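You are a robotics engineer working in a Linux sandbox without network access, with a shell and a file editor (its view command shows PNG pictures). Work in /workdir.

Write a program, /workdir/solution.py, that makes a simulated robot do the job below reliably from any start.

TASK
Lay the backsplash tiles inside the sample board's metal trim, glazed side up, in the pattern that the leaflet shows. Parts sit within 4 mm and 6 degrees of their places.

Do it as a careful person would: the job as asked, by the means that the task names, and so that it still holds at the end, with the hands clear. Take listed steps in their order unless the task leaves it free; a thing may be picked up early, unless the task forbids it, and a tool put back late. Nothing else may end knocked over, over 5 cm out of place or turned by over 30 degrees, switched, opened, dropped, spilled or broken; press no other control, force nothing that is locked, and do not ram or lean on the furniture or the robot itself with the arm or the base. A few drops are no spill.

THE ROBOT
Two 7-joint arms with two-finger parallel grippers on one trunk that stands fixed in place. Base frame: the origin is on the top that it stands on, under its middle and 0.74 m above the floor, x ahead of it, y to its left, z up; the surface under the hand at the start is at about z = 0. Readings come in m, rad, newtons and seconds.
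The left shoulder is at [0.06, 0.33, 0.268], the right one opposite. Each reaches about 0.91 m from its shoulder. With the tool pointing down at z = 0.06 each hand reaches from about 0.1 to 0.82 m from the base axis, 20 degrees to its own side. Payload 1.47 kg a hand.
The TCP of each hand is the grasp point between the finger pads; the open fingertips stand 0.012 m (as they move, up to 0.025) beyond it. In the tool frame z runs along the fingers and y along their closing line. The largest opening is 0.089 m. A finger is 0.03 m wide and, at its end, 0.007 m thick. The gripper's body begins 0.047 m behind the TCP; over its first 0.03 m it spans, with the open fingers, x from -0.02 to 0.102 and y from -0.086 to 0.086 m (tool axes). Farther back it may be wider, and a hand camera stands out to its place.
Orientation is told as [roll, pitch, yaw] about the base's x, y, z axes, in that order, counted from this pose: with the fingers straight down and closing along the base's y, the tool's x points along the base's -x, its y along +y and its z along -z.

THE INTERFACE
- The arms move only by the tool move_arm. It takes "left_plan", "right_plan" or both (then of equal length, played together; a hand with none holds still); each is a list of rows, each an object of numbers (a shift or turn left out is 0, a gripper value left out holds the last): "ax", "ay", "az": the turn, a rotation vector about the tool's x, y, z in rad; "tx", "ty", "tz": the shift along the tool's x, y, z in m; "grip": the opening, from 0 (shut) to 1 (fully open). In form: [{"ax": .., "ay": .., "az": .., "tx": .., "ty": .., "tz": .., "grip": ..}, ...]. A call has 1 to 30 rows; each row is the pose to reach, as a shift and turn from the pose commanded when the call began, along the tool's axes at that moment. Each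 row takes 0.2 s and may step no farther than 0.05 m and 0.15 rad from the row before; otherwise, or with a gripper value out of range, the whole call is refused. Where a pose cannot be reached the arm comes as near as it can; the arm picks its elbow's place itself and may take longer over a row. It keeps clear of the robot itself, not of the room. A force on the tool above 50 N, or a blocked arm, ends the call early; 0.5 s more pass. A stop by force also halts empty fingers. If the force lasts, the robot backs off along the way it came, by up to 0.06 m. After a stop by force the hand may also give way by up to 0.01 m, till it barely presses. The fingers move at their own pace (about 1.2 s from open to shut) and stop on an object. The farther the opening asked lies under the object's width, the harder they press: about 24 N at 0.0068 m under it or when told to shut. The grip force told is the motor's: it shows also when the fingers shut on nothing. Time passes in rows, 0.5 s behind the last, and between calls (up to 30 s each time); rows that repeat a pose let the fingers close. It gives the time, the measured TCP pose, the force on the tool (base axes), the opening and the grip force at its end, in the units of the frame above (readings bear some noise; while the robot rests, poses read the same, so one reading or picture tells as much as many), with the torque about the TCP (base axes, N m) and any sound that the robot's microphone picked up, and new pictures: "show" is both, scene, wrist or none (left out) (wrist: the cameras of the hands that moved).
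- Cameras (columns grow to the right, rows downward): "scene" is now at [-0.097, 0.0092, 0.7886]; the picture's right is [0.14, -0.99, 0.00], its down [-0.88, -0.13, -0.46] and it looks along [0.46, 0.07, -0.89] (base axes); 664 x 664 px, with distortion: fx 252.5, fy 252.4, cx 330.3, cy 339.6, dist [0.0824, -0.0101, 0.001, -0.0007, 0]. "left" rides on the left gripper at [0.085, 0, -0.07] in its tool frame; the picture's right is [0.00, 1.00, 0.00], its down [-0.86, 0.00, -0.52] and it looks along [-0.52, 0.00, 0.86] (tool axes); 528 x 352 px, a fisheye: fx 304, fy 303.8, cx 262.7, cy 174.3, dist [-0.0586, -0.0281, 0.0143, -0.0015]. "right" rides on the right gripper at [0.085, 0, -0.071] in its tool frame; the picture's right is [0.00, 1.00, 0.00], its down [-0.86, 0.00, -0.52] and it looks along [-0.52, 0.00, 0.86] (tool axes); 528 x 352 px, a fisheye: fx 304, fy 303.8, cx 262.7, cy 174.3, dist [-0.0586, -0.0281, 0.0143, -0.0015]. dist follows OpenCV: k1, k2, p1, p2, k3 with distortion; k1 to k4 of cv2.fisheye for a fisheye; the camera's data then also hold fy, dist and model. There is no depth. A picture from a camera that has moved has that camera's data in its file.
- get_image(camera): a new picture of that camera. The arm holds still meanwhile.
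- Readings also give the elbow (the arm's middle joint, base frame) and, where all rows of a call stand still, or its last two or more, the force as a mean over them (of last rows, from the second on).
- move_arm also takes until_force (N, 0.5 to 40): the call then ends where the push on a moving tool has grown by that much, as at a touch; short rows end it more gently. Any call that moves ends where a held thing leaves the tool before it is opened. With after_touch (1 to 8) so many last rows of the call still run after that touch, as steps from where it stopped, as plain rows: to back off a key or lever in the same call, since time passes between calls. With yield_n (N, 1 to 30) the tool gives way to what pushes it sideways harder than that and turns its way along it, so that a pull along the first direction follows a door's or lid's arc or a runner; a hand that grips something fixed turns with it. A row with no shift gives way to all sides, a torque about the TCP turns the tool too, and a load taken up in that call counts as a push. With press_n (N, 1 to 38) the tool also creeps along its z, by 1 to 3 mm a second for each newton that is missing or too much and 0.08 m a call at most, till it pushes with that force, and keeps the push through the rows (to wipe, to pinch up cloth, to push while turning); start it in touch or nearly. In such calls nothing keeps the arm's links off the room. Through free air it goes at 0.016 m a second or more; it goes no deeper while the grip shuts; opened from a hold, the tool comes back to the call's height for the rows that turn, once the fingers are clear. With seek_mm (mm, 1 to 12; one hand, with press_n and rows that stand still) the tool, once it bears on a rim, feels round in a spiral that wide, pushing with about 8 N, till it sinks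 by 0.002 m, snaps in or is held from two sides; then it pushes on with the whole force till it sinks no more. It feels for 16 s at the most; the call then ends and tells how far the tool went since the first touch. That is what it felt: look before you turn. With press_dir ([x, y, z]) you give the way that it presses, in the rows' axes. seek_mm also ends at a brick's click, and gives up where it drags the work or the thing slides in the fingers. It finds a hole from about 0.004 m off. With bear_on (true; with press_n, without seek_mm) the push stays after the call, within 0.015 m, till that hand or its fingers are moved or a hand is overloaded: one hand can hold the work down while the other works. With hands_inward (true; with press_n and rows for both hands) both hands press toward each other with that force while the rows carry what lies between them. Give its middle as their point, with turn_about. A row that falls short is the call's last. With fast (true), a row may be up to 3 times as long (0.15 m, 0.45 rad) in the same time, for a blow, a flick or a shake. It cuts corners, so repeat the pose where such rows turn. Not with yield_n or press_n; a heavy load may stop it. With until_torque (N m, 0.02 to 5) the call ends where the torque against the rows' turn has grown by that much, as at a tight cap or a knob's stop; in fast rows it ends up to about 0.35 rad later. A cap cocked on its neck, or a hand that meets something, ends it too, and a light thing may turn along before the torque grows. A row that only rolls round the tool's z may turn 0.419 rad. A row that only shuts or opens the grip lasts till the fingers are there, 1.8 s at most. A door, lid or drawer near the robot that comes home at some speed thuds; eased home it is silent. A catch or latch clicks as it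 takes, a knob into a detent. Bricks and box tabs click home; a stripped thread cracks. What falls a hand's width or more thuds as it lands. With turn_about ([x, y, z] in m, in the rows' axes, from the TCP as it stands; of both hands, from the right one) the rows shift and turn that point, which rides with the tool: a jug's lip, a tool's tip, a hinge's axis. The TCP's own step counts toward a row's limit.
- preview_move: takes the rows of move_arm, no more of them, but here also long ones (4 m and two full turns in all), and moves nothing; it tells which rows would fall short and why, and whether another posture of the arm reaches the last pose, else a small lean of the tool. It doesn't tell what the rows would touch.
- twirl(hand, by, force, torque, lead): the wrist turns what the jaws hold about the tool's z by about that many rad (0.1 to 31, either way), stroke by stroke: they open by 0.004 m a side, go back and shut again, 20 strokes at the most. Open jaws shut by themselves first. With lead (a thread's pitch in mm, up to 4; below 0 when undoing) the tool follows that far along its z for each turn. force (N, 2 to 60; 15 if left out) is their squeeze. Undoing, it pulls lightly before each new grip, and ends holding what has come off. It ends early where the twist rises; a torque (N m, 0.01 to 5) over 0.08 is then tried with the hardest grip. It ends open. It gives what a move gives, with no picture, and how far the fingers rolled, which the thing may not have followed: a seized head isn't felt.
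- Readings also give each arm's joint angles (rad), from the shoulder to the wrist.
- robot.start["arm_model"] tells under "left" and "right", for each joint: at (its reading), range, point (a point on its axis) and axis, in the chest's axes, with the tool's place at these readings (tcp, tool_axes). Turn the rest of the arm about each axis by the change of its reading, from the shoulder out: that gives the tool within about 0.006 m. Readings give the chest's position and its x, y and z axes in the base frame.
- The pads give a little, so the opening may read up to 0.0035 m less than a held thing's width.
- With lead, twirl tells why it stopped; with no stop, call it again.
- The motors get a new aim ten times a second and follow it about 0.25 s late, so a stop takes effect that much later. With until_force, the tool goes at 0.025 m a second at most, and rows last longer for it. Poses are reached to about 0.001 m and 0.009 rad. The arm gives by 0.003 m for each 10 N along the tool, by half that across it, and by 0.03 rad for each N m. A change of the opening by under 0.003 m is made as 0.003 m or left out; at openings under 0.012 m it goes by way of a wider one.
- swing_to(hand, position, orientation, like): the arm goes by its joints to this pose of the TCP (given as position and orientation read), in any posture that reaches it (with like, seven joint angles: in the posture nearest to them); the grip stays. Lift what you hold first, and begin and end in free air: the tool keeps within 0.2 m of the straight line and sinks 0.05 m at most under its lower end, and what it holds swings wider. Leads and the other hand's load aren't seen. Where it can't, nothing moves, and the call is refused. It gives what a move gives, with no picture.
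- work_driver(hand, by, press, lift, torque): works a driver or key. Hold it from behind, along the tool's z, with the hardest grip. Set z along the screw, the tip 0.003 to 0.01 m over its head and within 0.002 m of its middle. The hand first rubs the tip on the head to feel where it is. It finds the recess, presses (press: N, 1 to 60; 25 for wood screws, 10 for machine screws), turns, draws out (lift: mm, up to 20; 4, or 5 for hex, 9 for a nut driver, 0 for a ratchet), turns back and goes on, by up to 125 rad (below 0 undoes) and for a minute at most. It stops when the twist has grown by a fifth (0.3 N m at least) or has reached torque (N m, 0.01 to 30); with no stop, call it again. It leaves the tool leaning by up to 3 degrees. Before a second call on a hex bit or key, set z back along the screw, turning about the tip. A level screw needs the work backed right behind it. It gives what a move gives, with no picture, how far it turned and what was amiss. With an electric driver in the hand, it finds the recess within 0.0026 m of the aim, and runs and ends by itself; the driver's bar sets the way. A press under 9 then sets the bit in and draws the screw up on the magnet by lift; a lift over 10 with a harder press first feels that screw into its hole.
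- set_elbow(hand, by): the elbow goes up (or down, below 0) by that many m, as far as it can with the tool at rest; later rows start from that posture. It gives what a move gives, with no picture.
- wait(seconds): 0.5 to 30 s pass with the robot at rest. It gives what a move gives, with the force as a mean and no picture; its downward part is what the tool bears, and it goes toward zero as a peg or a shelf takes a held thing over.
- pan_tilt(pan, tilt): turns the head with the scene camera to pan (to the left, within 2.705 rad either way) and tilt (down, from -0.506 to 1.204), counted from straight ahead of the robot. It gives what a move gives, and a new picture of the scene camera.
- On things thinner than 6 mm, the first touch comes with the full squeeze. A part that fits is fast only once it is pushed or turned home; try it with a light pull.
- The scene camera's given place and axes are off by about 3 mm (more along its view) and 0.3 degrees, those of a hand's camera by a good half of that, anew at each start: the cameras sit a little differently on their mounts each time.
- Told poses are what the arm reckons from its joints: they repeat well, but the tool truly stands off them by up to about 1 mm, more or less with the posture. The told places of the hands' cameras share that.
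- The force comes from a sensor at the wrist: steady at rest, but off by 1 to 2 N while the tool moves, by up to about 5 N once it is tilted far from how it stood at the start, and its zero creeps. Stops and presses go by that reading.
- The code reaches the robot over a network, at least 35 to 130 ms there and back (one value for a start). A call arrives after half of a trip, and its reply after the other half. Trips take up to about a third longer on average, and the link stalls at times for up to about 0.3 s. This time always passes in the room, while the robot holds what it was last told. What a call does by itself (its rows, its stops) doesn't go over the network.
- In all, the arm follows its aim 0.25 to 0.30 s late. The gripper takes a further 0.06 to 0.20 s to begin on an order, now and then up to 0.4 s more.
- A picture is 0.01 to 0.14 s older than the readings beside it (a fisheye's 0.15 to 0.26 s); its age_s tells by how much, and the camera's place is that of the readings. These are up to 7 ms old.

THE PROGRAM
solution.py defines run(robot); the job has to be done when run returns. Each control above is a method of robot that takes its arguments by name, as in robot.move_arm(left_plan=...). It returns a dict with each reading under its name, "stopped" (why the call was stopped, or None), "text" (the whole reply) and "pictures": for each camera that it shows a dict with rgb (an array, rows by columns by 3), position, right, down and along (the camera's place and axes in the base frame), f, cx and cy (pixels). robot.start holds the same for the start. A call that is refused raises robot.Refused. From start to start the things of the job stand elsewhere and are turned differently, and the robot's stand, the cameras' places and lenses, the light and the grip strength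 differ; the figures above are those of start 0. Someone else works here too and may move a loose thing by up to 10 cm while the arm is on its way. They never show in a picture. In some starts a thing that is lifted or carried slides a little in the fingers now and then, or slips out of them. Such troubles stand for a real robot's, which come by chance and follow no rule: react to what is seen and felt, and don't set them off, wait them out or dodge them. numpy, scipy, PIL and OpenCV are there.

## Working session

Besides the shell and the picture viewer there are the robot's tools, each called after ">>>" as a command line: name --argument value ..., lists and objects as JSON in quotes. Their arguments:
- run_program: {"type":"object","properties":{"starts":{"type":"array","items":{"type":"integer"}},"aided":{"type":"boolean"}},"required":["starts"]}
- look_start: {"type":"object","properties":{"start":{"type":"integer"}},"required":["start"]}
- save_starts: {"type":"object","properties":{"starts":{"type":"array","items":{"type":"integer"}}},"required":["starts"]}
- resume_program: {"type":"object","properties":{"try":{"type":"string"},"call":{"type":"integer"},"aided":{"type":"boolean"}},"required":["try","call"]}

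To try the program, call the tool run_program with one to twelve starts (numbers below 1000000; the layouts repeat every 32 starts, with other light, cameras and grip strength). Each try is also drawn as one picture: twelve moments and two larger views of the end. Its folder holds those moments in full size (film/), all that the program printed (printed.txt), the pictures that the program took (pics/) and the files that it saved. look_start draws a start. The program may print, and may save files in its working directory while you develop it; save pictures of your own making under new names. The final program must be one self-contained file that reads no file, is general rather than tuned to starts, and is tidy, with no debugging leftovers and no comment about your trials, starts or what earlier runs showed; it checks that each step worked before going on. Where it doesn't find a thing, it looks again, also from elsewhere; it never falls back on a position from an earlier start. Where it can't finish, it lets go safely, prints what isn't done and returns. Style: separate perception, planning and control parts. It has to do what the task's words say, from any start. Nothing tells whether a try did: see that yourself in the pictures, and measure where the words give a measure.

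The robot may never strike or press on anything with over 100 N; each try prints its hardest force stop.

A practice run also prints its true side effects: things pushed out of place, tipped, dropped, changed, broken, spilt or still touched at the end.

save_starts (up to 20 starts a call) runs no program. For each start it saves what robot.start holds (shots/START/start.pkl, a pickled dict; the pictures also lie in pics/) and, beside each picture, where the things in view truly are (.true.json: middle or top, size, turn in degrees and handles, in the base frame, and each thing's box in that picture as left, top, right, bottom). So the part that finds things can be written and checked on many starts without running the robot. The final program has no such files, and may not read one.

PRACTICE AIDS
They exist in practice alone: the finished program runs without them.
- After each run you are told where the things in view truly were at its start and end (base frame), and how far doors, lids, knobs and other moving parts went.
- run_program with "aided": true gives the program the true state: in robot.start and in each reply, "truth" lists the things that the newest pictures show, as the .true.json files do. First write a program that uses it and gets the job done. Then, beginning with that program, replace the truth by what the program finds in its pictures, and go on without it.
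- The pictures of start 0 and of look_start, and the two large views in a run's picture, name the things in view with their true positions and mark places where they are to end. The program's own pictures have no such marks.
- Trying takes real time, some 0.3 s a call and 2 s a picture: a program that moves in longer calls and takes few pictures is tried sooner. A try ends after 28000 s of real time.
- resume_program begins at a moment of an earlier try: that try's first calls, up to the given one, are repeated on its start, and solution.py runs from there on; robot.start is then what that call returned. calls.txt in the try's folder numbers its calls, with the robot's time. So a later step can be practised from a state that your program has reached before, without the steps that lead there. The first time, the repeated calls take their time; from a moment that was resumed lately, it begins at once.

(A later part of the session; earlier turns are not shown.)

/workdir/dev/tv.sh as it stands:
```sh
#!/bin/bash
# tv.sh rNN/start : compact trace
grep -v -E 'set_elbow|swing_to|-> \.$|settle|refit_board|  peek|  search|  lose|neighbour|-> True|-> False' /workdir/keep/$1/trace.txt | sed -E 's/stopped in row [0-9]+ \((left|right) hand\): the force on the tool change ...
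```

```bash
cd /workdir; dev/tv.sh r25/106 170 | head -150
```

```text
#5 picture scene t 9.5
#6 picture left t 9.5
#7 picture right t 9.5
find_board  -> (369.1 111.7 0.0 | -93.60 t0.0)
find_leaflet  -> (579.3 77.1 0.0 | -90.07 t0.0)
find_table  -> [[-0.06  -0.515]
 [ 0.78  -0.515]
 [ 0.78   0.715]
 [-0.06   0.715]]
calibrate left
 gauge_height left
  #10 stop: touch [0.3695, 0.1118, 0.0446] F [-0.5, 0.5, 1.3] w 0.0 []
 #13 picture left t 21.4
 #15 picture left t 24.9
 #17 picture left t 28.3
 calibrate_hand  -> Fit(373.5 113.6 0.1 | -93.40 t0.0) mount [ 1.1 -0.1  4.1][0.  0.1 0.1] q0.76
calibrate right
 gauge_height right
  #20 stop: touch [0.3737, 0.1137, 0.0443] F [0.0, -0.3, 0.8] w 0.0 []
 #22 picture right t 46.2
 #24 picture right t 49.6
 #26 picture right t 53.1
 calibrate_hand  -> Fit(372.1 112.3 -0.0 | -93.62 t0.0) mount [0.4 3.8 1.6][-0.2  0.   0. ] q0.77
#29 picture scene t 60.6
#30 picture scene t 60.6
find_leaflet  -> (584.8 76.8 -0.0 | -90.07 t0.0)
#31 picture scene t 60.6
#32 picture left t 60.6
#33 picture right t 60.6
choose_tiles  -> [white(433.3 -166.6 12.0 | 68.17 t0.0)q0.98, liner(526.4 463.0 12.0 | 48.40 t0.0)q0.98, white(508.8 359.9 12.0 | 86.38 t0.0)q0.97, white(155.6 -225.7 12.
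fill 0
 carry left Carry left green(335.3 438.6 12.0 | -73.26 t0.0)q0.79 hold(0.0 -16.0 18.6 | 90.00 t0.0) o0.063 c0.00 to(354.6 238.6 32.0 | -93.62 t0.0) slot 0
  pick left green(335.3 438.6 12.0 | -73.26 t0.0)q0.79 [(0.0 -16.0 18.6 | 90.00 t0.0), 0.063, 0.0]
   #36 picture left t 70.2
   update green (335.3 438.6 12.0 | -73.26 t0.0) -> green(333.7 438.2 12.0 | -73.60 t0.0)q0.71 on board 
  -> (16.7 -0.0 18.7 | 90.00 t0.0)
  DROP green (346.4 311.1 59.0 | -102.55 t0.0)
  put_away left green(333.7 438.2 12.0 | -73.60 t0.0)q0.79 (16.7 -0.0 18.7 | 90.00 t0.0) [(333.7 438.2 12.0 | -73.60 t0.0)]
      #47 picture left t 85.3
     choose_tiles  -> [green(346.4 328.7 12.0 | -99.87 t0.0)q0.79]
 carry left Carry left green(130.8 -42.6 12.0 | -95.30 t0.0)q0.77 hold(0.0 -16.0 18.6 | 90.00 t0.0) o0.063 c0.00 to(354.6 238.6 32.0 | -93.62 t0.0) slot 0
  pick left green(130.8 -42.6 12.0 | -95.30 t0.0)q0.77 [(0.0 -16.0 18.6 | 90.00 t0.0), 0.063, 0.0]
   #51 picture left t 94.3
   update green (130.8 -42.6 12.0 | -95.30 t0.0) -> green(130.8 -41.1 12.0 | -95.91 t0.0)q0.76 on board 
  -> (15.8 -0.0 18.9 | 90.00 t0.0)
  insert left green(130.8 -41.1 12.0 | -95.91 t0.0)q0.77 (15.8 -0.0 18.9 | 90.00 t0.0) 0
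   #56 picture left t 104.3
   refit_held . green (353.7 239.5 58.9 | -93.53 t0.3) -> (354.6 239.7 58.9 | -93.23 t0.3)
   entry [2.1 1.8] after []
  -> [(16.7 -0.2 18.9 | 89.70 t0.0), True]
  seat left green(130.8 -41.1 12.0 | -95.91 t0.0)q0.77 (16.7 -0.2 18.9 | 89.70 t0.0) 0
   #59 picture left t 107.6
   refit_held . green (356.7 237.2 37.9 | -93.69 t0.3) -> (356.8 237.4 37.7 | -93.60 t0.3)
   #66 stop: touch [0.337, 0.2419, 0.0564] F [-0.1, -0.2, 0.1] w 0.0 []
   #68 picture left t 118.7
   laid 0 -0.1,-0.8,0.2 -> -1.2,-2.8,-0.2
fill 1
 carry left Carry left yellow(360.9 628.2 12.0 | -94.20 t0.0)q0.90 hold(0.0 -16.0 18.6 | -90.00 t0.0) o0.063 c0.00 to(406.2 237.1 32.0 | 86.60 t0.0) slot 1
  pick left yellow(360.9 628.2 12.0 | -94.20 t0.0)q0.90 [(0.0 -16.0 18.6 | -90.00 t0.0), 0.063, 0.0]
   #71 picture left t 125.2
   update yellow (360.9 628.2 12.0 | -94.20 t0.0) -> yellow(362.4 629.6 12.0 | -93.88 t0.0)q0.81 on board 
  -> (-16.0 0.0 19.1 | -90.00 t0.0)
  DROP yellow (450.8 65.3 59.0 | 63.60 t0.0)
  put_away left yellow(362.4 629.6 12.0 | -93.88 t0.0)q0.90 (-16.0 0.0 19.1 | -90.00 t0.0) [(362.4 629.6 12.0 | -93.88 t0.0)]
      #82 picture left t 144.7
     choose_tiles  -> [yellow(460.8 88.3 36.8 | 63.91 t24.6)q0.70]
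 carry left Carry left yellow(460.8 88.3 36.8 | 63.91 t24.6)q0.70 hold(0.0 -1.0 18.6 | -90.00 t0.0) o0.063 c0.55 to(406.2 237.1 32.0 | 86.60 t0.0) slot 1
  pick left yellow(460.8 88.3 36.8 | 63.91 t24.6)q0.70 [(0.0 -1.0 18.6 | -90.00 t0.0), 0.063, 0.5498159906534611]
   #86 picture left t 152.3
   update yellow (460.8 88.3 36.8 | 63.91 t24.6) -> yellow(460.3 88.1 37.9 | 63.96 t24.2)q0.70 on board 
   update flower (532.7 79.1 12.0 | 20.84 t0.0) -> flower(536.8 79.9 12.0 | 18.26 t0.0)q0.64 on board 
  -> (-0.6 0.0 18.4 | -90.00 t0.0)
  insert left yellow(460.3 88.1 37.9 | 63.96 t24.2)q0.70 (-0.6 0.0 18.4 | -90.00 t0.0) 1
   #91 picture left t 160.8
   refit_held . yellow (406.5 237.4 59.0 | 86.41 t0.3) -> (407.1 237.6 59.4 | 86.74 t1.8)
   entry [ 0.3 -0.3] after []
  -> [(-0.0 -0.3 18.1 | -90.33 t1.5), True]
  seat left yellow(460.3 88.1 37.9 | 63.96 t24.2)q0.70 (-0.0 -0.3 18.1 | -90.33 t1.5) 1
   #98 picture left t 167.8
   refit_held . yellow (406.3 236.5 38.8 | 86.63 t0.3) -> (406.1 236.8 38.4 | 86.72 t0.3)
   #103 stop: touch [0.4068, 0.238, 0.0565] F [-0.3, -0.1, -0.3] w 0.0 []
   #105 picture left t 176.5
   laid 1 -1.0,0.2,0.1 -> -0.5,0.8,0.2
fill 2
 carry left Carry left liner(526.4 463.0 12.0 | 48.40 t0.0)q0.98 hold(0.0 0.0 20.7 | -90.00 t0.0) o0.038 c0.00 to(379.0 201.1 32.0 | 86.57 t0.0) slot 2
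  pick left liner(526.4 463.0 12.0 | 48.40 t0.0)q0.98 [(0.0 0.0 20.7 | -90.00 t0.0), 0.038, 0.0]
   #108 picture left t 179.7
   update liner (526.4 463.0 12.0 | 48.40 t0.0) -> liner(528.1 464.3 12.0 | 48.90 t0.0)q0.70 on board 
   update white (508.8 359.9 12.0 | 86.38 t0.0) -> white(510.6 361.6 12.0 | 86.57 t0.0)q0.92 on board 
  -> (0.1 0.0 20.6 | -90.00 t0.0)
  insert left liner(528.1 464.3 12.0 | 48.90 t0.0)q0.98 (0.1 0.0 20.6 | -90.00 t0.0) 2
   #113 picture left t 188.8
   refit_held . liner (379.4 200.1 58.7 | 86.59 t0.2) -> (380.0 200.7 58.8 | 86.79 t0.2)
   entry [1.8 0. ] after []
  -> [(0.7 -0.6 20.5 | -90.21 t0.0), True]
  seat left liner(528.1 464.3 12.0 | 48.90 t0.0)q0.98 (0.7 -0.6 20.5 | -90.21 t0.0) 2
   #119 picture left t 194.9
   refit_held . liner (378.5 199.8 37.4 | 86.91 t0.0) -> (378.5 199.5 37.3 | 86.87 t0.0)
   #125 stop: touch [0.3785, 0.2017, 0.0565] F [0.0, -0.2, 0.2] w 0.0 []
   #127 picture left t 204.4
   laid 2 -0.7,0.3,0.3 -> -0.3,0.3,0.6
fill 3
 carry left Carry left white(510.6 361.6 12.0 | 86.57 t0.0)q0.97 hold(0.0 0.0 18.6 | -90.00 t0.0) o0.063 c0.00 to(401.4 161.6 32.0 | 86.58 t0.0) slot 3
  pick left white(510.6 361.6 12.0 | 86.57 t0.0)q0.97 [(0.0 0.0 18.6 | -90.00 t0.0), 0.063, 0.0]
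   #130 picture left t 207.5
   update white (510.6 361.6 12.0 | 86.57 t0.0) -> white(510.7 361.4 12.0 | 86.56 t0.0)q0.89 on board 
  -> (-0.7 0.0 19.4 | -90.00 t0.0)
  insert left white(510.7 361.4 12.0 | 86.56 t0.0)q0.97 (-0.7 0.0 19.4 | -90.00 t0.0) 3
   #136 picture left t 217.6
   refit_held . white (401.5 161.9 57.9 | 86.59 t0.3) -> (401.0 162.5 58.2 | 86.59 t0.3)
   entry [ 2.4 -1.8] after []
  -> [(-1.2 -0.5 19.0 | -90.00 t0.0), True]
  seat left white(510.7 361.4 12.0 | 86.56 t0.0)q0.97 (-1.2 -0.5 19.0 | -90.00 t0.0) 3
   #142 picture left t 223.9
   refit_held . white (399.3 158.8 37.6 | 86.59 t0.2) -> (399.9 159.1 37.5 | 86.59 t0.2)
   #147 stop: touch [0.4036, 0.1623, 0.0564] F [-0.6, 0.1, 0.3] w 0.0 []
   #149 picture left t 232.7
   laid 3 -1.2,0.9,-0.0 -> -0.5,0.5,-0.1
fill 4
 carry right Carry right white(433.3 -166.6 12.0 | 68.17 t0.0)q0.98 hold(0.0 0.0 18.6 | -90.00 t0.0) o0.063 c0.00 to(325.3 141.2 32.0 | 176.55 t0.0) slot 4
  pick right white(433.3 -166.6 12.0 | 68.17 t0.0)q0.98 [(0.0 0.0 18.6 | -90.00 t0.0), 0.063, 0.0]
   #153 picture right t 239.9
   update white (433.3 -166.6 12.0 | 68.17 t0.0) -> white(433.8 -166.2 12.0 | 68.05 t0.0)q0.94 on board 
  -> (-0.2 0.0 18.2 | -90.00 t0.0)
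  insert right white(433.8 -166.2 12.0 | 68.05 t0.0)q0.98 (-0.2 0.0 18.2 | -90.00 t0.0) 4
   #159 picture right t 251.6
   refit_held . white (324.9 141.4 58.9 | 176.38 t0.3) -> (323.5 141.5 58.9 | 176.28 t0.3)
   entry [2.7 0. ] after []
  -> [(-0.2 -1.4 18.1 | -89.91 t0.0), True]
  seat right white(433.8 -166.2 12.0 | 68.05 t0.0)q0.98 (-0.2 -1.4 18.1 | -89.91 t0.0) 4
   #162 picture right t 255.0
   refit_held . white (323.0 137.7 38.1 | 176.34 t0.2) -> (323.5 137.7 38.2 | 176.21 t0.2)
   #171 stop: touch [0.324, 0.1407, 0.0562] F [0.0, 0.1, 0.5] w 0.0 []
   #173 picture right t 267.8
   laid 4 -1.7,-0.8,0.3 -> -1.4,-0.7,-0.0
fill 5
 carry left Carry left flower(536.8 79.9 12.0 | 18.26 t0.0)q0.92 hold(0.0 0.0 18.6 | 180.00 t0.0) o0.063 c0.00 to(372.4 112.3 32.0 | 86.39 t0.0) slot 5
  pick left flower(536.8 79.9 12.0 | 18.26 t0.0)q0.92 [(0.0 0.0 18.6 | 180.00 t0.0), 0.063, 0.0]
   #177 picture left t 279.5
   update flower (536.8 79.9 12.0 | 18.26 t0.0) -> flower(538.1 80.1 12.0 | 17.98 t0.0)q0.80 on board 
  -> (-0.2 0.0 18.9 | 180.00 t0.0)
  DROP flower (273.2 199.1 59.0 | 33.62 t0.0)
  put_away left flower(538.1 80.1 12.0 | 17.98 t0.0)q0.92 (-0.2 0.0 18.9 | 180.00 t0.0) [(538.1 80.1 12.0 | 17.98 t0.0)]
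      #188 picture left t 298.5
     choose_tiles  -> [flower(250.8 193.2 24.8 | 32.28 t26.3)q0.75]
 #189 preview: left hand would fall short: row 1, 2, 3 (row 1: joint 2, 4 at its end (1 is at the shoulder); short by 0.012 m and 0.07 rad; another posture of the arm rea
 #190 preview: left hand would fall short: row 2, 3, 4 (row 2: joint 2, 4 at its end (1 is at the shoulder); short by 0.015 m and 0.175 rad; another posture of the arm re
 #191 preview: left hand would fall short: row 2, 3, 4 (row 2: joint 2, 4 at its end (1 is at the shoulder); short by 0.015 m and 0.175 rad; another posture of the arm re
 #192 preview: left hand would fall short: row 1, 2, 3 (row 1: joint 2, 4 at its end (1 is at the shoulder); short by 0.012 m and 0.07 rad; another posture of the arm rea
 #193 preview: left hand would fall short: row 2, 3, 4, 5 (row 2: joint 2, 4 at its end (1 is at the shoulder); short by 0.015 m and 0.175 rad; another posture of the arm
```

```bash
cd /workdir; grep -n -B6 -A6 "review" keep/r25/106/trace.txt | sed 's/stopped in row \([0-9]*\).*got/touch row \1/' | cut -c1-200 | head -120
```

```text
206-     peek [0.2438 0.2049 0.0589] 0.2
207-      #187 set_elbow left [0.11, -0.967, 0.421, 2.798, 0.351, 1.283, -0.34] -> [0.377, -0.901, 0.197, 2.808, 0.157, 1.227, -0.15] 1.2s time_s: 298.5 left_position: [0.2508, 0.2001, 0.2006] left_o
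208-      #188 picture left t 298.5
209-     -> .
210-     choose_tiles  -> [flower(250.8 193.2 24.8 | 32.28 t26.3)q0.75]
211-    -> True
212: #189 preview: left hand would fall short: row 1, 2, 3 (row 1: joint 2, 4 at its end (1 is at the shoulder); short by 0.012 m and 0.07 rad; another posture of the arm reaches the last pose)
213: #190 preview: left hand would fall short: row 2, 3, 4 (row 2: joint 2, 4 at its end (1 is at the shoulder); short by 0.015 m and 0.175 rad; another posture of the arm reaches the last pose)
214: #191 preview: left hand would fall short: row 2, 3, 4 (row 2: joint 2, 4 at its end (1 is at the shoulder); short by 0.015 m and 0.175 rad; another posture of the arm reaches the last pose)
215: #192 preview: left hand would fall short: row 1, 2, 3 (row 1: joint 2, 4 at its end (1 is at the shoulder); short by 0.012 m and 0.07 rad; another posture of the arm reaches the last pose)
216: #193 preview: left hand would fall short: row 2, 3, 4, 5 (row 2: joint 2, 4 at its end (1 is at the shoulder); short by 0.015 m and 0.175 rad; another posture of the arm reaches the last pose)
217: #194 preview: left hand would fall short: row 1, 2, 3, 4 (row 1: joint 2, 4 at its end (1 is at the shoulder); short by 0.012 m and 0.07 rad; another posture of the arm reaches the last pose)
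218: #196 preview: right hand would fall short: row 4, 5, 6 (row 4: the arm would meet the other arm; short by 0.012 m and 0.017 rad; another posture of the arm reaches the last pose)
219: #197 preview: right hand would fall short: row 4, 5, 6 (row 4: the arm would meet the other arm; short by 0.012 m and 0.0 rad; another posture of the arm reaches the last pose)
220: #198 preview: right hand would fall short: row 4, 5, 6 (row 4: the arm would meet the other arm; short by 0.012 m and 0.017 rad; another posture of the arm reaches the last pose)
221: #199 preview: right hand would fall short: row 4, 5, 6 (row 4: the arm would meet the other arm; short by 0.012 m and 0.0 rad; another posture of the arm reaches the last pose)
222: #200 preview: left hand would fall short: row 2, 3, 4, 5 (row 2: joint 2, 4 at its end (1 is at the shoulder); short by 0.065 m and 0.332 rad; another posture of the arm reaches the last pose)
223: #201 preview: left hand would fall short: row 2, 3, 4 (row 2: joint 2, 4 at its end (1 is at the shoulder); short by 0.065 m and 0.332 rad; another posture of the arm reaches the last pose)
224: #202 preview: left hand would fall short: row 2, 3, 4, 5 (row 2: joint 2, 4 at its end (1 is at the shoulder); short by 0.065 m and 0.332 rad; another posture of the arm reaches the last pose)
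225: #203 preview: left hand would fall short: row 2, 3, 4 (row 2: joint 2, 4 at its end (1 is at the shoulder); short by 0.065 m and 0.332 rad; another posture of the arm reaches the last pose)
226: #204 preview: left hand would fall short: row 2, 3, 4, 5 (row 2: joint 2, 4 at its end (1 is at the shoulder); short by 0.065 m and 0.332 rad; another posture of the arm reaches the last pose)
227: #205 preview: left hand would fall short: row 2, 3, 4, 5 (row 2: joint 2, 4 at its end (1 is at the shoulder); short by 0.065 m and 0.332 rad; another posture of the arm reaches the last pose)
228- drag left Drag left flower(250.8 193.2 24.8 | 32.28 t26.3)q0.75 touch(250.8 193.2 49.2 | 54.34 t0.0) by [-0.0166 -0.0111]
229-  peek [0.2508 0.1932 0.0248] 0.14 left
230-   #209 picture left t 310.4
231-  -> .
232-  update flower (250.8 193.2 24.8 | 32.28 t26.3) -> flower(250.7 193.3 24.4 | 32.46 t26.9)q0.79 on board 
233-  #211 set_elbow left [0.141, -0.649, 0.625, 3.021, 0.548, 0.75, 1.196] -> [0.511, -0.571, 0.141, 3.044, 0.127, 0.668, 1.484] 1.3s time_s: 315.8 left_position: [0.251, 0.194, 0.0743] left_ori
234-  #212 stop: touch row 8 [0.2512, 0.1926, 0.0559] F [0.2, 0.5, -0.5] T [-0.1, 0.05, -0.01] w 0.0 []
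235-  #213 stop: None [0.2348, 0.1824, 0.0494] F [-0.9, 3.1, 6.4] T [0.04, -0.07, 0.03] w 0.0 []
236-  peek [0.2348 0.1824 0.0244] 0.14 left
237-   #217 picture left t 325.7
238-  -> .
239-  update flower (234.8 182.4 24.4 | 32.46 t26.9) -> flower(242.4 188.2 27.2 | 28.36 t24.9)q0.66 on board 
240: #218 preview: left hand would fall short: row 2, 3, 4 (row 2: joint 2, 4 at its end (1 is at the shoulder); short by 0.007 m and 0.14 rad; another posture of the arm reaches the last pose)
241: #219 preview: left hand would fall short: row 1, 2, 3 (row 1: joint 4 at its end (1 is at the shoulder); short by 0.005 m and 0.087 rad; another posture of the arm reaches the last pose)
242: #220 preview: left hand would fall short: row 1, 2, 3 (row 1: joint 4 at its end (1 is at the shoulder); short by 0.005 m and 0.087 rad; another posture of the arm reaches the last pose)
243: #221 preview: left hand would fall short: row 2, 3, 4 (row 2: joint 2, 4 at its end (1 is at the shoulder); short by 0.007 m and 0.14 rad; another posture of the arm reaches the last pose)
244: #222 preview: left hand would fall short: row 2, 3, 4, 5 (row 2: joint 2, 4 at its end (1 is at the shoulder); short by 0.007 m and 0.14 rad; another posture of the arm reaches the last pose)
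245: #223 preview: left hand would fall short: row 1, 2, 3, 4 (row 1: joint 4 at its end (1 is at the shoulder); short by 0.005 m and 0.087 rad; another posture of the arm reaches the last pose)
246- #225 set_elbow left [0.188, -0.754, -0.529, 2.278, -0.353, 1.546, 0.4] -> [-0.428, -0.621, -0.124, 2.297, -0.073, 1.463, 0.082] 1.5s time_s: 332.3 left_position: [0.3065, 0.499, 0.3299] left_or
247: #226 preview: right hand would fall short: row 4, 5, 6 (row 4: the arm would meet the other arm; short by 0.023 m and 0.052 rad; another posture of the arm reaches the last pose)
248: #227 preview: right hand would fall short: row 4, 5, 6 (row 4: the arm would meet the other arm; short by 0.029 m and 0.017 rad; another posture of the arm reaches the last pose)
249: #228 preview: left hand would fall short: row 2, 3, 4, 5 (row 2: joint 4, 7 at its end (1 is at the shoulder); short by 0.079 m and 0.244 rad; another posture of the arm reaches the last pose)
250: #229 preview: right hand would fall short: row 4, 5, 6 (row 4: the arm would meet the other arm; short by 0.023 m and 0.052 rad; another posture of the arm reaches the last pose)
251: #230 preview: left hand would fall short: row 2, 3, 4, 5 (row 2: joint 2, 4 at its end (1 is at the shoulder); short by 0.062 m and 0.087 rad; another posture of the arm reaches the last pose)
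252: #231 preview: left hand would fall short: row 2, 3, 4 (row 2: joint 2, 4 at its end (1 is at the shoulder); short by 0.055 m and 0.279 rad; another posture of the arm reaches the last pose)
253: #232 preview: left hand would fall short: row 2, 3, 4, 5 (row 2: joint 2, 4 at its end (1 is at the shoulder); short by 0.055 m and 0.279 rad; another posture of the arm reaches the last pose)
254: #233 preview: left hand would fall short: row 2, 3, 4 (row 2: joint 2, 4 at its end (1 is at the shoulder); short by 0.055 m and 0.279 rad; another posture of the arm reaches the last pose)
255: #234 preview: left hand would fall short: row 2, 3, 4, 5 (row 2: joint 2, 4 at its end (1 is at the shoulder); short by 0.062 m and 0.087 rad; another posture of the arm reaches the last pose)
256: #235 preview: left hand would fall short: row 2, 3, 4 (row 2: joint 2, 4 at its end (1 is at the shoulder); short by 0.055 m and 0.279 rad; another posture of the arm reaches the last pose)
257- drag left Drag left flower(242.4 188.2 27.2 | 28.36 t24.9)q0.75 touch(242.4 188.2 51.6 | 52.12 t0.0) by [-0.0077 -0.0185]
258-  peek [0.2424 0.1882 0.0272] 0.14 left
259-   #239 set_elbow left [0.346, -0.852, 0.347, 2.948, 0.3, 1.033, -0.239] -> [0.394, -0.838, 0.291, 2.95, 0.251, 1.023, -0.201] 1.3s time_s: 340.2 left_position: [0.2411, 0.1888, 0.1408] left_o
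260-   #240 picture left t 340.2
261-  -> .
262-  update flower (242.4 188.2 27.2 | 28.36 t24.9) -> flower(240.9 189.7 22.3 | 29.31 t21.3)q0.80 on board 
--
447- #417 set_elbow right [0.073, -0.717, -0.461, 2.286, -0.298, 1.513, 0.332] -> [-0.367, -0.628, -0.166, 2.297, -0.098, 1.459, 0.108] 1.4s time_s: 607.1 left_position: [0.3068, 0.4984, 0.3312] left_
448- carry left Carry left green(346.4 328.7 12.0 | -99.87 t0.0)q0.79 hold(0.0 -26.0 18.6 | 90.00 t0.0) o0.057 c0.65 to(389.5 -13.9 32.0 | 86.32 t0.0) slot 10
449-  pick left green(346.4 328.7 12.0 | -99.87 t0.0)q0.79 [(0.0 -26.0 18.6 | 90.00 t0.0), 0.057, 0.6516610743461618]
450-   #420 picture left t 610.1
451-   update green (346.4 328.7 12.0 | -99.87 t0.0) -> green(346.5 328.9 12.0 | -99.22 t0.0)q0.64 on board 
452-   #421 stop: touch row 9 [0.3209, 0.3334, 0.0338] F [0.1, -0.3, 0.6] T [-0.01, 0.09, -0.01] w 0.0568 []
453:   review [0.3465 0.3289 0.012 ]
454-    peek [0.3465 0.3289 0.012 ] 0.2
455-     #425 picture left t 616.2
456-    -> .
457-    update green (346.5 328.9 12.0 | -99.22 t0.0) -> green(345.8 328.8 12.0 | -99.99 t0.0)q0.70 on board 
458-    choose_tiles  -> []
459- carry right Carry right green(345.8 328.8 12.0 | -99.99 t0.0)q0.79 hold(0.0 -26.0 18.6 | -90.00 t0.0) o0.057 c0.65 to(389.5 -13.9 32.0 | 86.32 t0.0) slot 10
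460-  pick right green(345.8 328.8 12.0 | -99.99 t0.0)q0.79 [(0.0 -26.0 18.6 | -90.00 t0.0), 0.057, 0.6471138113188305]
461-   #430 set_elbow right [1.052, 1.164, 0.382, 0.737, -0.361, 1.292, -1.653] -> [1.052, 1.164, 0.382, 0.735, -0.361, 1.292, -1.653] 1.0s time_s: 628.9 left_position: [0.3067, 0.4984, 0.3306] left_o
462-   #431 picture right t 628.9
463-   update green (345.8 328.8 12.0 | -99.99 t0.0) -> green(345.3 327.4 12.0 | -100.02 t0.0)q0.69 on board 
464-   #432 stop: touch row 8 [0.3198, 0.3314, 0.0335] F [0.1, -0.8, 1.4] T [0.02, 0.05, -0.02] w 0.0573 []
465:   review [0.3453 0.3274 0.012 ]
466-    peek [0.3453 0.3274 0.012 ] 0.2
467-     #434 set_elbow right [1.035, 1.133, 0.387, 0.792, -0.36, 1.264, -1.649] -> [1.162, 1.101, 0.073, 0.803, -0.063, 1.234, -1.751] 1.3s time_s: 634.3 left_position: [0.3067, 0.4984, 0.3306] left_
468-     #437 set_elbow right [0.028, -0.7, -0.429, 2.288, -0.276, 1.503, 0.307] -> [-0.531, -0.616, -0.047, 2.297, -0.03, 1.454, 0.033] 1.4s time_s: 643.3 left_position: [0.3067, 0.4984, 0.3306] left
469-     #440 picture left t 645.5
470-    -> .
471-    update green (345.3 327.4 12.0 | -100.02 t0.0) -> green(346.2 328.9 12.0 | -99.85 t0.0)q0.73 on board 
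472-    choose_tiles  -> []
473- carry left Carry left green(346.2 328.9 12.0 | -99.85 t0.0)q0.79 hold(0.0 -26.0 18.6 | 90.00 t0.0) o0.057 c1.64 to(389.5 -13.9 32.0 | 86.32 t0.0) slot 10
474-  pick left green(346.2 328.9 12.0 | -99.85 t0.0)q0.79 [(0.0 -26.0 18.6 | 90.00 t0.0), 0.057, 1.6375342143061906]
475-   #443 picture left t 647.8
476-   update green (346.2 328.9 12.0 | -99.85 t0.0) -> green(346.8 328.9 12.0 | -99.25 t0.0)q0.66 on board 
477-   #444 stop: touch row 9 [0.3212, 0.333, 0.034] F [0.4, 0.2, 0.1] T [-0.09, 0.11, 0.0] w 0.0568 []
478:   review [0.3468 0.3289 0.012 ]
479-    peek [0.3468 0.3289 0.012 ] 0.2
480-     #448 picture left t 654.0
481-    -> .
482-    update green (346.8 328.9 12.0 | -99.25 t0.0) -> green(345.8 328.8 12.0 | -99.91 t0.0)q0.73 on board 
483-    choose_tiles  -> []
484- carry right Carry right green(345.8 328.8 12.0 | -99.91 t0.0)q0.79 hold(0.0 -26.0 18.6 | -90.00 t0.0) o0.057 c1.64 to(389.5 -13.9 32.0 | 86.32 t0.0) slot 10
485-  pick right green(345.8 328.8 12.0 | -99.91 t0.0)q0.79 [(0.0 -26.0 18.6 | -90.00 t0.0), 0.057, 1.6439560119308276]
486-   #453 set_elbow right [1.007, 1.168, 0.49, 0.761, -0.469, 1.29, -1.616] -> [1.007, 1.168, 0.492, 0.763, -0.469, 1.29, -1.616] 1.4s time_s: 665.5 left_position: [0.3065, 0.4993, 0.3301] left_o
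487-   #454 picture right t 665.5
488-   update green (345.8 328.8 12.0 | -99.91 t0.0) -> green(345.3 327.4 12.0 | -99.88 t0.0)q0.70 on board 
489-   #455 stop: touch row 8 [0.3199, 0.3318, 0.0334] F [0.2, -0.8, 1.5] T [0.01, 0.05, -0.02] w 0.0573 []
490:   review [0.3453 0.3274 0.012 ]
491-    peek [0.3453 0.3274 0.012 ] 0.2
492-     #457 set_elbow right [1.0, 1.152, 0.489, 0.787, -0.466, 1.281, -1.614] -> [1.009, 1.145, 0.464, 0.791, -0.442, 1.276, -1.621] 1.4s time_s: 671.0 left_position: [0.3065, 0.4993, 0.3301] left_o
493-     #462 picture left t 680.7
494-    -> .
495-    update green (345.3 327.4 12.0 | -99.88 t0.0) -> green(345.9 328.9 12.0 | -99.96 t0.0)q0.72 on board 
496-    choose_tiles  -> []
497- carry left Carry left green(345.9 328.9 12.0 | -99.96 t0.0)q0.79 hold(0.0 -26.0 18.6 | 90.00 t0.0) o0.057 c2.64 to(389.5 -13.9 32.0 | 86.32 t0.0) slot 10
498-  pick left green(345.9 328.9 12.0 | -99.96 t0.0)q0.79 [(0.0 -26.0 18.6 | 90.00 t0.0), 0.057, 2.6352699880281634]
499-   #465 picture left t 683.1
500-   update green (345.9 328.9 12.0 | -99.96 t0.0) -> green(346.5 328.9 12.0 | -99.33 t0.0)q0.69 on board 
501-   #466 stop: touch row 8 [0.3217, 0.3331, 0.0338] F [0.0, 0.0, -0.5] T [-0.01, 0.04, 0.0] w 0.0568 []
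502:   review [0.3465 0.3289 0.012 ]
503-    peek [0.3465 0.3289 0.012 ] 0.2
504-     #470 picture left t 689.0
505-    -> .
506-    update green (346.5 328.9 12.0 | -99.33 t0.0) -> green(345.8 329.4 12.0 | -99.86 t0.0)q0.71 on board 
507-    choose_tiles  -> []
508- carry right Carry right green(345.8 329.4 12.0 | -99.86 t0.0)q0.79 hold(0.0 -16.0 18.6 | -90.00 t0.0) o0.057 c0.53 to(389.5 -13.9 32.0 | 86.32 t0.0) slot 10
```

```bash
cd /workdir; ls keep/r25/106/pics | sed -n '60,100p' | tr '\n' ' '; sed -n 508,530p keep/r25/106/trace.txt | cut -c1-200; cat dev/p1_model.py | sed -n 1,140p
```

```text
131_left.png 137_left.json 137_left.png 144_left.json 144_left.png 152_left.json 152_left.png 156_left.json 156_left.png 162_left.json 162_left.png 169_left.json 169_left.png 177_left.json 177_left.png 181_right.json 181_right.png 188_right.json 188_right.png 191_right.json 191_right.png 203_right.json 203_right.png 208_left.json 208_left.png 220_left.json 220_left.png 242_left.json 242_left.png 251_left.json 251_left.png 275_left.json 275_left.png 283_left.json 283_left.png 287_left.json 287_left.png 293_left.json 293_left.png 301_left.json 301_left.png  carry right Carry right green(345.8 329.4 12.0 | -99.86 t0.0)q0.79 hold(0.0 -16.0 18.6 | -90.00 t0.0) o0.057 c0.53 to(389.5 -13.9 32.0 | 86.32 t0.0) slot 10
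  pick right green(345.8 329.4 12.0 | -99.86 t0.0)q0.79 [(0.0 -16.0 18.6 | -90.00 t0.0), 0.057, 0.5271589393283265]
   #475 set_elbow right [1.016, 1.178, 0.452, 0.723, -0.435, 1.302, -1.649] -> [1.016, 1.18, 0.452, 0.723, -0.435, 1.302, -1.649] 1.3s time_s: 702.3 left_position: [0.3068, 0.4996, 0.3297] left_o
   #476 picture right t 702.3
   update green (345.8 329.4 12.0 | -99.86 t0.0) -> green(345.3 327.5 12.0 | -100.01 t0.0)q0.72 on board 
 #477 set_elbow right [1.016, 1.18, 0.452, 0.723, -0.435, 1.302, -1.649] -> [1.016, 1.18, 0.452, 0.723, -0.435, 1.302, -1.649] 2.4s time_s: 704.7 left_position: [0.3068, 0.4996, 0.3297] left_o
 drag left Drag left green(345.3 327.5 12.0 | -100.01 t0.0)q0.79 touch(333.8 329.5 36.4 | 89.88 t0.0) by [-0.0039  0.0196]
  peek [0.3453 0.3275 0.012 ] 0.14 left
   #483 picture left t 714.9
  -> .
  update green (345.3 327.5 12.0 | -100.01 t0.0) -> green(346.0 328.9 12.0 | -99.98 t0.0)q0.73 on board 
  #485 stop: stopped in row 11 (left hand): the force on the tool changed by as much as was asked; the commanded pose now lies on the row's line, as far along as the tool got [0.3349, 0.3312, 0.0369] 
  #486 stop: None [0.3329, 0.3491, 0.0363] F [0.7, -3.6, 5.7] T [-0.06, 0.03, 0.01] w 0.0 []
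  peek [0.3445 0.3471 0.012 ] 0.14 left
   #490 picture left t 728.9
  -> .
  update green (344.5 347.1 12.0 | -99.98 t0.0) -> green(342.5 347.6 12.0 | -99.84 t0.0)q0.75 on board 
 carry left Carry left green(342.5 347.6 12.0 | -99.84 t0.0)q0.79 hold(0.0 -7.0 18.6 | 90.00 t0.0) o0.063 c0.14 to(389.5 -13.9 32.0 | 86.32 t0.0) slot 10
  pick left green(342.5 347.6 12.0 | -99.84 t0.0)q0.79 [(0.0 -7.0 18.6 | 90.00 t0.0), 0.063, 0.135]
   #493 picture left t 731.0
   update green (342.5 347.6 12.0 | -99.84 t0.0) -> green(342.9 347.5 12.0 | -100.17 t0.0)q0.80 on board 
   settle 0 [ 0.7 -0.6  0.5][ 0.1 -0.2  0.1] -> [ 0.7 -0.6  0.5][ 0.1 -0.2  0.1]
  -> (6.4 -0.0 18.2 | 90.00 t0.0)
"""Lays the backsplash tiles into the sample board, in the leaflet's pattern and order.

Parts: the job's geometry, perception (pictures to poses), planning (poses to
grasps and paths) and control (moving the arms and checking each step).
Lengths are in m, angles in rad, poses are 4 x 4 matrices in the base frame.
"""
from collections import namedtuple
from contextlib import suppress
from dataclasses import dataclass, field, replace
from itertools import product

import cv2
import numpy as np
from scipy.ndimage import gaussian_filter1d, map_coordinates
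from scipy.optimize import linprog
from scipy.spatial.transform import Rotation
from scipy.special import expit

# ----------------------------------------------------------------------------
# Geometry of the job and of the robot
# ----------------------------------------------------------------------------


def box(x0, y0, x1, y1):
    return np.array([[x0, y0], [x1, y0], [x1, y1], [x0, y1]])


# A kind is a tile in one way of lying. Its frame is on the upper face, with y along its length.
THICKNESS = 0.012
GLAZE_DEPTH = 0.009
EASED_BY = (0.0003, 0.0008)
FACE_UP, FACE_DOWN, ON_EDGE = "face up", "face down", "on edge"
Kind = namedtuple("Kind", "glaze outline middle width grips symmetry lie height", defaults=(FACE_UP, THICKNESS))
ANGLED = np.array([[-0.0245, -0.0491], [0.0245, -0.0491], [0.0245, 0.0491], [-0.0245, 0.0001]])
GLAZES = {kind.glaze: kind for kind in (
    Kind("green", ANGLED, (0.0027, -0.0109), 0.049, (-0.016, -0.026, -0.007, -0.001), 1),
    Kind("yellow", ANGLED, (0.0027, -0.0109), 0.049, (-0.016, -0.026, -0.007, -0.001), 1),
    Kind("liner", box(-0.012, -0.0745, 0.012, 0.0745), (0, 0), 0.024, (0, 0.015, -0.015, 0.03, -0.03), 2),
    Kind("white", box(-0.0245, -0.0495, 0.0245, 0.0495), (0, 0), 0.049, (0, 0.012, -0.012, 0.024, -0.024), 2),
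    Kind("flower", box(-0.0245, -0.0245, 0.0245, 0.0245), (0, 0), 0.049, (0,), 4))}


def face_down(kind):
    """The same tile turned over, with two grips that lie side by side where its sides are parallel."""
    parallel = np.sort(kind.outline[:, 1])[1:3].mean()
    return kind._replace(outline=kind.outline[::-1] * (-1, 1), middle=(-kind.middle[0], kind.middle[1]),
                         grips=(parallel + 0.018, parallel - 0.018), lie=FACE_DOWN)


KINDS = {**GLAZES, **{f"{glaze} {FACE_DOWN}": face_down(kind) for glaze, kind in GLAZES.items()},
         f"liner {ON_EDGE}": Kind("liner", box(-0.0048, -0.0745, 0.0048, 0.0745), (0, 0), THICKNESS, (), 2,
                                  ON_EDGE, 0.024)}

# The board's frame lies on the table under the middle of the trim, the label toward -y.
PLATE = box(-0.1743, -0.1104, 0.1743, 0.0984)
TRIM_INSIDE = box(-0.151, -0.0762, 0.151, 0.0762)
TRIM_OUTSIDE = box(-0.154, -0.0794, 0.154, 0.0794)
TRIM_BARS = [box(-0.154, -0.0794, 0.154, -0.0762), box(-0.154, 0.0762, 0.154, 0.0794),
             box(-0.154, -0.0794, -0.151, 0.0794), box(0.151, -0.0794, 0.154, 0.0794)]
LABEL = box(-0.0798, -0.1047, 0.0798, -0.0867)
PLATE_TOP = 0.020
TRIM_SHOULDER = 0.0277
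TRIM_TOP = 0.029
LAID_TOP = PLATE_TOP + THICKNESS

# The leaflet's steps in their order. "snug" is a small shift that saves play for later tiles.
Slot = namedtuple("Slot", "kind x y yaw snug")
PATTERN = [
    Slot("green", -0.125, -0.0254, 0.0, (0.0, -0.0012)),
    Slot("yellow", -0.125, 0.0254, np.pi, (-0.0008, 0.0005)),
    Slot("liner", -0.0875, 0.0, 0.0, (-0.0010, 0.0)),
    Slot("white", -0.050, 0.025, 0.0, (-0.0012, 0.0010)),
    Slot("white", -0.025, -0.050, np.pi / 2, (-0.0012, -0.0008)),
    Slot("flower", 0.0, 0.0, 0.0, (-0.0012, -0.0008)),
    Slot("white", 0.025, 0.050, np.pi / 2, (-0.0014, 0.0010)),
    Slot("white", 0.050, -0.025, 0.0, (-0.0014, 0.0)),
    Slot("liner", 0.0875, 0.0, 0.0, (-0.0017, 0.0)),
    Slot("yellow", 0.125, -0.0254, 0.0, (0.0007, -0.0012)),
    Slot("green", 0.125, 0.0254, np.pi, (0.0, 0.0)),
]

# The leaflet's frame lies in the middle of its foot: x to the reader's right, y away from them.
LEAFLET_WIDTH = 0.42
LEAFLET_LENGTH = 0.303
LEAFLET_LEAN = np.radians(30)
LEAFLET_PLAN_AT = (0.139, 0.048)
LEAFLET_PLAN_SCALE = 0.315
LEAFLET_DEPTH = 0.195

# Where things are looked for, and the robot's own parts that stand on the table.
SEARCHED = box(-0.06, -0.8, 0.78, 0.8)
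TRUNK_RADIUS = 0.022
TRUNK_FOOT_RADIUS = 0.06
ARM_FOOT_RADIUS = 0.066

# A wall runs along the table's left side, this far from its edge.
WALL_GAP = 0.17

# How far the fingertips stand beyond the TCP, by opening.
TIP_OPENINGS = [0.0, 0.024, 0.036, 0.049, 0.055, 0.062, 0.076, 0.089]
TIP_REACHES = [0.0244, 0.0252, 0.0245, 0.0231, 0.0220, 0.0207, 0.0169, 0.0122]
FULL_OPENING = 0.089
HAND_CAMERA = np.array([0.085, 0.0, -0.07])
TOOL_DOWN = np.diag([-1.0, 1.0, -1.0])


def tip_reach(opening):
    return float(np.interp(opening, TIP_OPENINGS, TIP_REACHES))


def frame(position=(0, 0, 0), turn=(0, 0, 0)):
    """The pose with this position and this rotation (a rotation vector or a matrix)."""
    pose = np.eye(4)
    pose[:3, :3] = turn if np.ndim(turn) == 2 else Rotation.from_rotvec(turn).as_matrix()
    pose[:3, 3] = position
    return pose


def flat(x, y, z=0.0, yaw=0.0):
    return frame((x, y, z), (0, 0, yaw))


def hand_pose(position, heading, lean=(0.0, 0.0, 0.0)):
    """Fingers down and the hand's camera toward the heading, then leant by a rotation vector."""
    return frame(position, lean) @ flat(0, 0, 0, heading + np.pi) @ frame(turn=TOOL_DOWN)


def heading_and_lean(tool):
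    axis = np.cross([0, 0, -1.0], tool[:3, 2])
    lean = axis / np.sinc(tilt_of(tool) / np.pi)
    return yaw_of(frame(turn=-lean) @ tool), lean


def turn_between(a, b):
    return Rotation.from_matrix(a[:3, :3].T @ b[:3, :3]).as_rotvec()


def blend(a, b, share):
    return shifted(a @ frame(turn=share * turn_between(a, b)), share * (b[:3, 3] - a[:3, 3]))
```

```bash
cd /workdir; ls keep/r25/106/pics | grep png | tail -28 | tr '\n' ' '; sed -n 1,200p dev/p3b_steps.py
```

```text
420_right.png 427_right.png 434_right.png 437_right.png 444_right.png 452_right.png 460_right.png 465_left.png 471_left.png 477_right.png 486_left.png 489_left.png 495_left.png 501_right.png 509_left.png 512_left.png 518_left.png 524_right.png 531_left.png 539_left.png 542_left.png 552_left.png 555_left.png 561_left.png 569_left.png 576_left.png 579_left.png 582_left.png # ----------------------------------------------------------------------------
# Planning: grasps, drags and the way into a slot
# ----------------------------------------------------------------------------

# The joints between laid tiles leave no room for a finger, so a tile is held by the top of its
# sides only, and let go when it is in its slot with the fingertips just over its neighbours.
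GRIP_DEPTH = 0.0045
DEEP_GRIP = 0.008
FINGER_CLEARANCE = 0.0013
FINGER_WIDTH = 0.030
FINGER_THICKNESS = 0.007
FINGER_TAPER = 0.25
HOVER_HEIGHT = LAID_TOP + THICKNESS + 0.015

# A tile is turned over by passing it between the hands, which face each other with level fingers.
MEETING_HEIGHT = 0.15
MEETING_DISTANCE = 0.15
TO_LEVEL = frame(turn=(0, np.pi / 2, 0))
TO_OTHER_FACE = frame((0, 0, -THICKNESS), (0, np.pi, 0))

# "hold" is the tool's pose in the tile's frame. A step without a slot leaves its tile on the table.
Grasp = namedtuple("Grasp", "hold opening cost")
Carry = namedtuple("Carry", "side tile grasp target slot")
Drag = namedtuple("Drag", "side tile touch end shift slot")
Toppling = namedtuple("Toppling", "side tile touch end")
Turnover = namedtuple("Turnover", "side tile grasp")


def finger_room(tool, opening, width, solids):
    """How far the open fingers keep from what they go down beside."""
    tips = apply(tool, [(x * FINGER_WIDTH / 2, y * width / 2, tip_reach(width)) for y in (-1, 1) for x in (-1, 1)])
    room = 0.02
    for sign, lowest in zip((-1, 1), tips[:, 2].reshape(2, 2).min(axis=1)):
        for solid in solids:
            if solid.top > lowest - 0.001:
                thickness = FINGER_THICKNESS + FINGER_TAPER * (solid.top - lowest)
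                near, far = sorted(sign * np.array([width / 2, opening / 2 + thickness]))
                section = at_height(box(-FINGER_WIDTH / 2, near, FINGER_WIDTH / 2, far), tip_reach(width))
                room = min(room, gap_between(apply(tool, section)[::-1, :2], solid.outline))
    return room


def grasps(scene, tile, without, least_room=0.002):
    """The ways to grip a tile across its width where it lies."""
    kind = KINDS[tile.kind]
    solids = [solid for solid in scene.solids(without) if gap_between(tile.outline, solid.outline) < 0.05]
    height = tip_reach(kind.width) - (GRIP_DEPTH if kind.lie == FACE_UP else DEEP_GRIP)
    found = []
    for quarter, heading, along in product(range(1 + (kind.symmetry == 4)), (np.pi / 2, -np.pi / 2), kind.grips):
        hold = flat(0, 0, 0, quarter * np.pi / 2) @ hand_pose((0, along, height), heading)
        clear = hand_room(scene, tile.pose @ hold)
        for play in (0.014, 0.008) if clear > 0.004 else ():
            room = finger_room(tile.pose @ hold, kind.width + play, kind.width, solids)
            if room > least_room:
                cost = (15 * abs(along - kind.grips[0]) + 40 * (0.014 - play) + 60 * max(0, 0.007 - room)
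                        + 25 * max(0, 0.02 - clear) + sum(np.allclose(hold, old) for old in tile.holds))
                found.append(Grasp(hold, kind.width + play, cost))
                break
    return found


def strain(chain, scene, tool, margin=0.0):
    """A cost for working near the limits of an arm's reach, or None beyond them."""
    if not chain.reaches(tool, margin) or elbow_room(chain, scene, raised(tool, 0.13)) < margin:
        return None
    radius, clear = chain.polar(tool[:3, 3])[0], hand_room(scene, tool)
    if clear < 0.004 + margin / 2:
        return None
    return (4 * max(0, radius - 0.58) + 15 * max(0, 0.225 - radius) + 25 * max(0, 0.02 - clear)
            + 25 * max(0, 0.23 - chain.from_other_arm(tool[:3, 3])) + 0.6 * max(0, abs(chain.spin(tool)) - 2.2))


def takings(scene, chains, tile, without, margin=0.0):
    """The ways for an arm to take a tile, even if that lies off by the margin: cost, side and grasp."""
    return [(grasp.cost + cost, side, grasp) for grasp in grasps(scene, tile, without, 0.002 + 0.4 * margin)
            for side, chain in chains.items()
            if (cost := strain(chain, scene, tile.pose @ grasp.hold, margin)) is not None]


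def carries(scene, chains, tile, ways, place, slot, at_work=None):
    """The carries to a place that begin with one of these ways to take a tile, each with its cost."""
    found = []
    for taking, side, grasp in ways:
        chain, start = chains[side], tile.pose @ grasp.hold
        for target in alike_poses(tile.kind, place):
            goal = shifted(target @ grasp.hold, (0, 0, GRIP_DEPTH))
            putting = strain(chain, scene, goal)
            if putting is not None:
                effort = distance(start, goal) + 0.08 * abs(chain.spin(goal) - chain.spin(start))
                cost = taking + putting + effort + 0.15 * (side != at_work)
                found.append((cost, Carry(side, tile, grasp, target, slot)))
    return found


def least_cost(options):
    return min((option[0] for option in options), default=np.inf)


def cheapest(options, count):
    return [step for _, step in sorted(options, key=lambda option: option[0])[:count]]


def on_table(scene, outline):
    return outside_by(scene.table, outline).max() < -0.025 and 0.0 < outline[:, 0].min() < outline[:, 0].max() < 0.66


def free_places(scene, tile, near):
    """Poses on the bare table with room around the tile, the nearest first."""
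    solids = scene.solids(tile)
    points = area_points(scene.table, 0.03)
    poses = []
    for yaw in yaw_of(tile.pose) + np.arange(0, 2 * np.pi / KINDS[tile.kind].symmetry, np.pi / 4):
        outline = footprint(flat(0, 0, 0, yaw), KINDS[tile.kind].outline)
        room = np.min([gap_between(outline, solid.outline, points) for solid in solids], axis=0)
        poses += [flat(*point, THICKNESS, yaw) for point in points[room > 0.028] if on_table(scene, outline + point)]
    return sorted(poses, key=lambda pose: distance(pose, near))


def relays(scene, chains, tile, slot):
    """Carries to a free place from which the tile can be laid with another grip or by the other arm."""
    place = scene.board @ slot_pose(PATTERN[slot])
    ways = takings(scene, chains, tile, tile)
    options = []
    for spot in free_places(scene, tile, blend(flat(*tile.pose[:2, 3]), place, 0.5))[:1500] if ways else ():
        there = carries(scene, chains, tile, ways, spot, None)
        if there and (distance(spot, tile.pose) > 0.02 or abs(wrap(yaw_of(spot) - yaw_of(tile.pose))) > 0.3):
            moved = Tile(tile.kind, spot)
            onward = carries(scene, chains, moved, takings(scene, chains, moved, tile, 0.01), place, slot)
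            if onward:
                options.append((least_cost(there) + least_cost(onward), cheapest(there, 1)[0]))
        if len(options) >= 25 and least_cost(options) < 0.5 + 0.02 * len(options):
            break
    return cheapest(options, 6)


def touch_pose(point, heading, bearing, lean):
    """The shut fingertips on a point, the hand leaning toward the bearing."""
    tool = hand_pose((0, 0, 0), heading, lean * np.array([-np.sin(bearing), np.cos(bearing), 0]))
    corner = np.sign(np.round(-tool[2, :2], 2)) * (FINGER_WIDTH / 2, FINGER_THICKNESS)
    return shifted(tool, point - apply(tool, (*corner, tip_reach(0.0))))


def touches(scene, chains, tile, shift, slot=None):
    """Drags of a tile by this shift with the shut fingertips on its face, each with its cost."""
    kind = KINDS[tile.kind]
    points = apply(tile.pose, at_height(area_points(inset(kind.outline, min(0.006, kind.width / 3)), 0.003), 0.0))
    offsets = points - apply(tile.pose, (*kind.middle, 0))
    ahead = np.append(shift, 0) / (np.linalg.norm(shift) + 0.005)
    swerve = np.linalg.norm(offsets, axis=1) + 2 * np.abs(np.cross(offsets, ahead)[:, 2]) - 0.8 * offsets @ ahead
    solids, options = scene.supports(tile), []
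    for side, chain in chains.items():
        radii = np.linalg.norm(points[:, :2] - chain.base, axis=1)
        crowding = np.maximum(0, OTHER_ARM_RADIUS + 0.01 - chain.from_other_arm(points))
        marks = [swerve + 50 * (np.maximum(0, least - radii) + crowding) for least in (0.122, 0.132, 0.145)]
        for best in set(np.argmin(marks, axis=1)):
            start, end = points[best], points[best] + (*shift, 0)
            far, lean = max(radii[best], chain.polar(end)[0]), chain.lean_needed(start)
            last_lean = max(chain.lean_needed(end), min(lean, 0.1))
            if far > FARTHEST or crowding[best] > 0.01 or last_lean > 5 * lean + 1e-9:
                continue
            for aside, spin in product((0.0, 0.5, -0.5) if lean else (0.0,), (1.57, -1.57, 0.0)):
                bearing = chain.polar(start)[1] + aside
                touch, last = (touch_pose(point, bearing + spin, bearing, angle / np.cos(aside))
                               for point, angle in ((start, lean), (end, last_lean)))
                way = [blend(touch, last, share) for share in (0.0, 0.33, 0.67, 1.0)]
                clear = min(min(hand_room(scene, tool), headroom(solids, tool)) for tool in way)
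                spare = min(elbow_room(chain, scene, shifted(tool, (0, 0, 0.05))) for tool in (touch, last))
                if clear > 0.004 and spare > 0 and abs(chain.spin(last)) < WRIST_RANGE:
                    awkward = (spin == 0) != (radii[best] < 0.142)
                    cost = swerve[best] + 0.1 * far + 0.04 * awkward + 0.02 * abs(aside) + 2 * max(0, 0.02 - clear)
                    options.append((cost, Drag(side, tile, touch, last, shift, slot)))
    return options


def free_shifts(scene, tile):
    """Shifts by which a tile can be slid, each with a cost for its length and for what it grazes, the best first."""
    bottom = tile.corners[:, 2].min()
    shifts = np.array([length * np.array([np.cos(angle), np.sin(angle)])
                       for length in np.arange(0.02, 0.29, 0.015) for angle in np.arange(32) * np.pi / 16])
    costs = np.linalg.norm(shifts, axis=1)
    for wall in scene.solids(tile):
        if wall.top > bottom + 0.003:
            now = gap_between(tile.outline, wall.outline)
            gaps = gap_between(tile.outline, wall.outline, np.linspace(0.1 * shifts, shifts, 10)).min(axis=0)
            bump = 0.1 if wall.top < PLATE_TOP - 0.003 else np.inf
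            costs += 6 * np.maximum(0, min(now, 0.015) - gaps) + np.where(gaps < min(now, 0.004) - 0.001, bump, 0)
    return [(costs[i], shifts[i]) for i in np.argsort(costs)
            if costs[i] < np.inf and on_table(scene, tile.outline + shifts[i])]


def topplings(scene, chains, tile, without):
    """Pushes that tip a tile from its edge onto a face, at best onto its back, each with its cost."""
    solids, options = scene.solids(without), []
    for sign, heading, (side, chain) in product((1, -1), (np.pi / 2, -np.pi / 2), chains.items()):
        fallen = footprint(tile.pose @ flat(sign * 0.018, 0), GLAZES[tile.glaze].outline)
        room = min((gap_between(fallen, solid.outline) for solid in solids if solid.top > tile.top - 0.02), default=1.0)
        start, end = (apply(tile.pose, (sign * x, 0, z)) for x, z in ((-0.022, -0.008), (0.008, -0.002)))
        swept = footprint(tile.pose @ flat(sign * -0.007, 0), box(-0.025, -0.018, 0.025, 0.018))
        free = all(solid.top < start[2] - 0.002 or gap_between(swept, solid.outline) > 0 for solid in solids)
        tools = [hand_pose(tip + (0, 0, tip_reach(0.0)), yaw_of(tile.pose) + heading) for tip in (start, end)]
```

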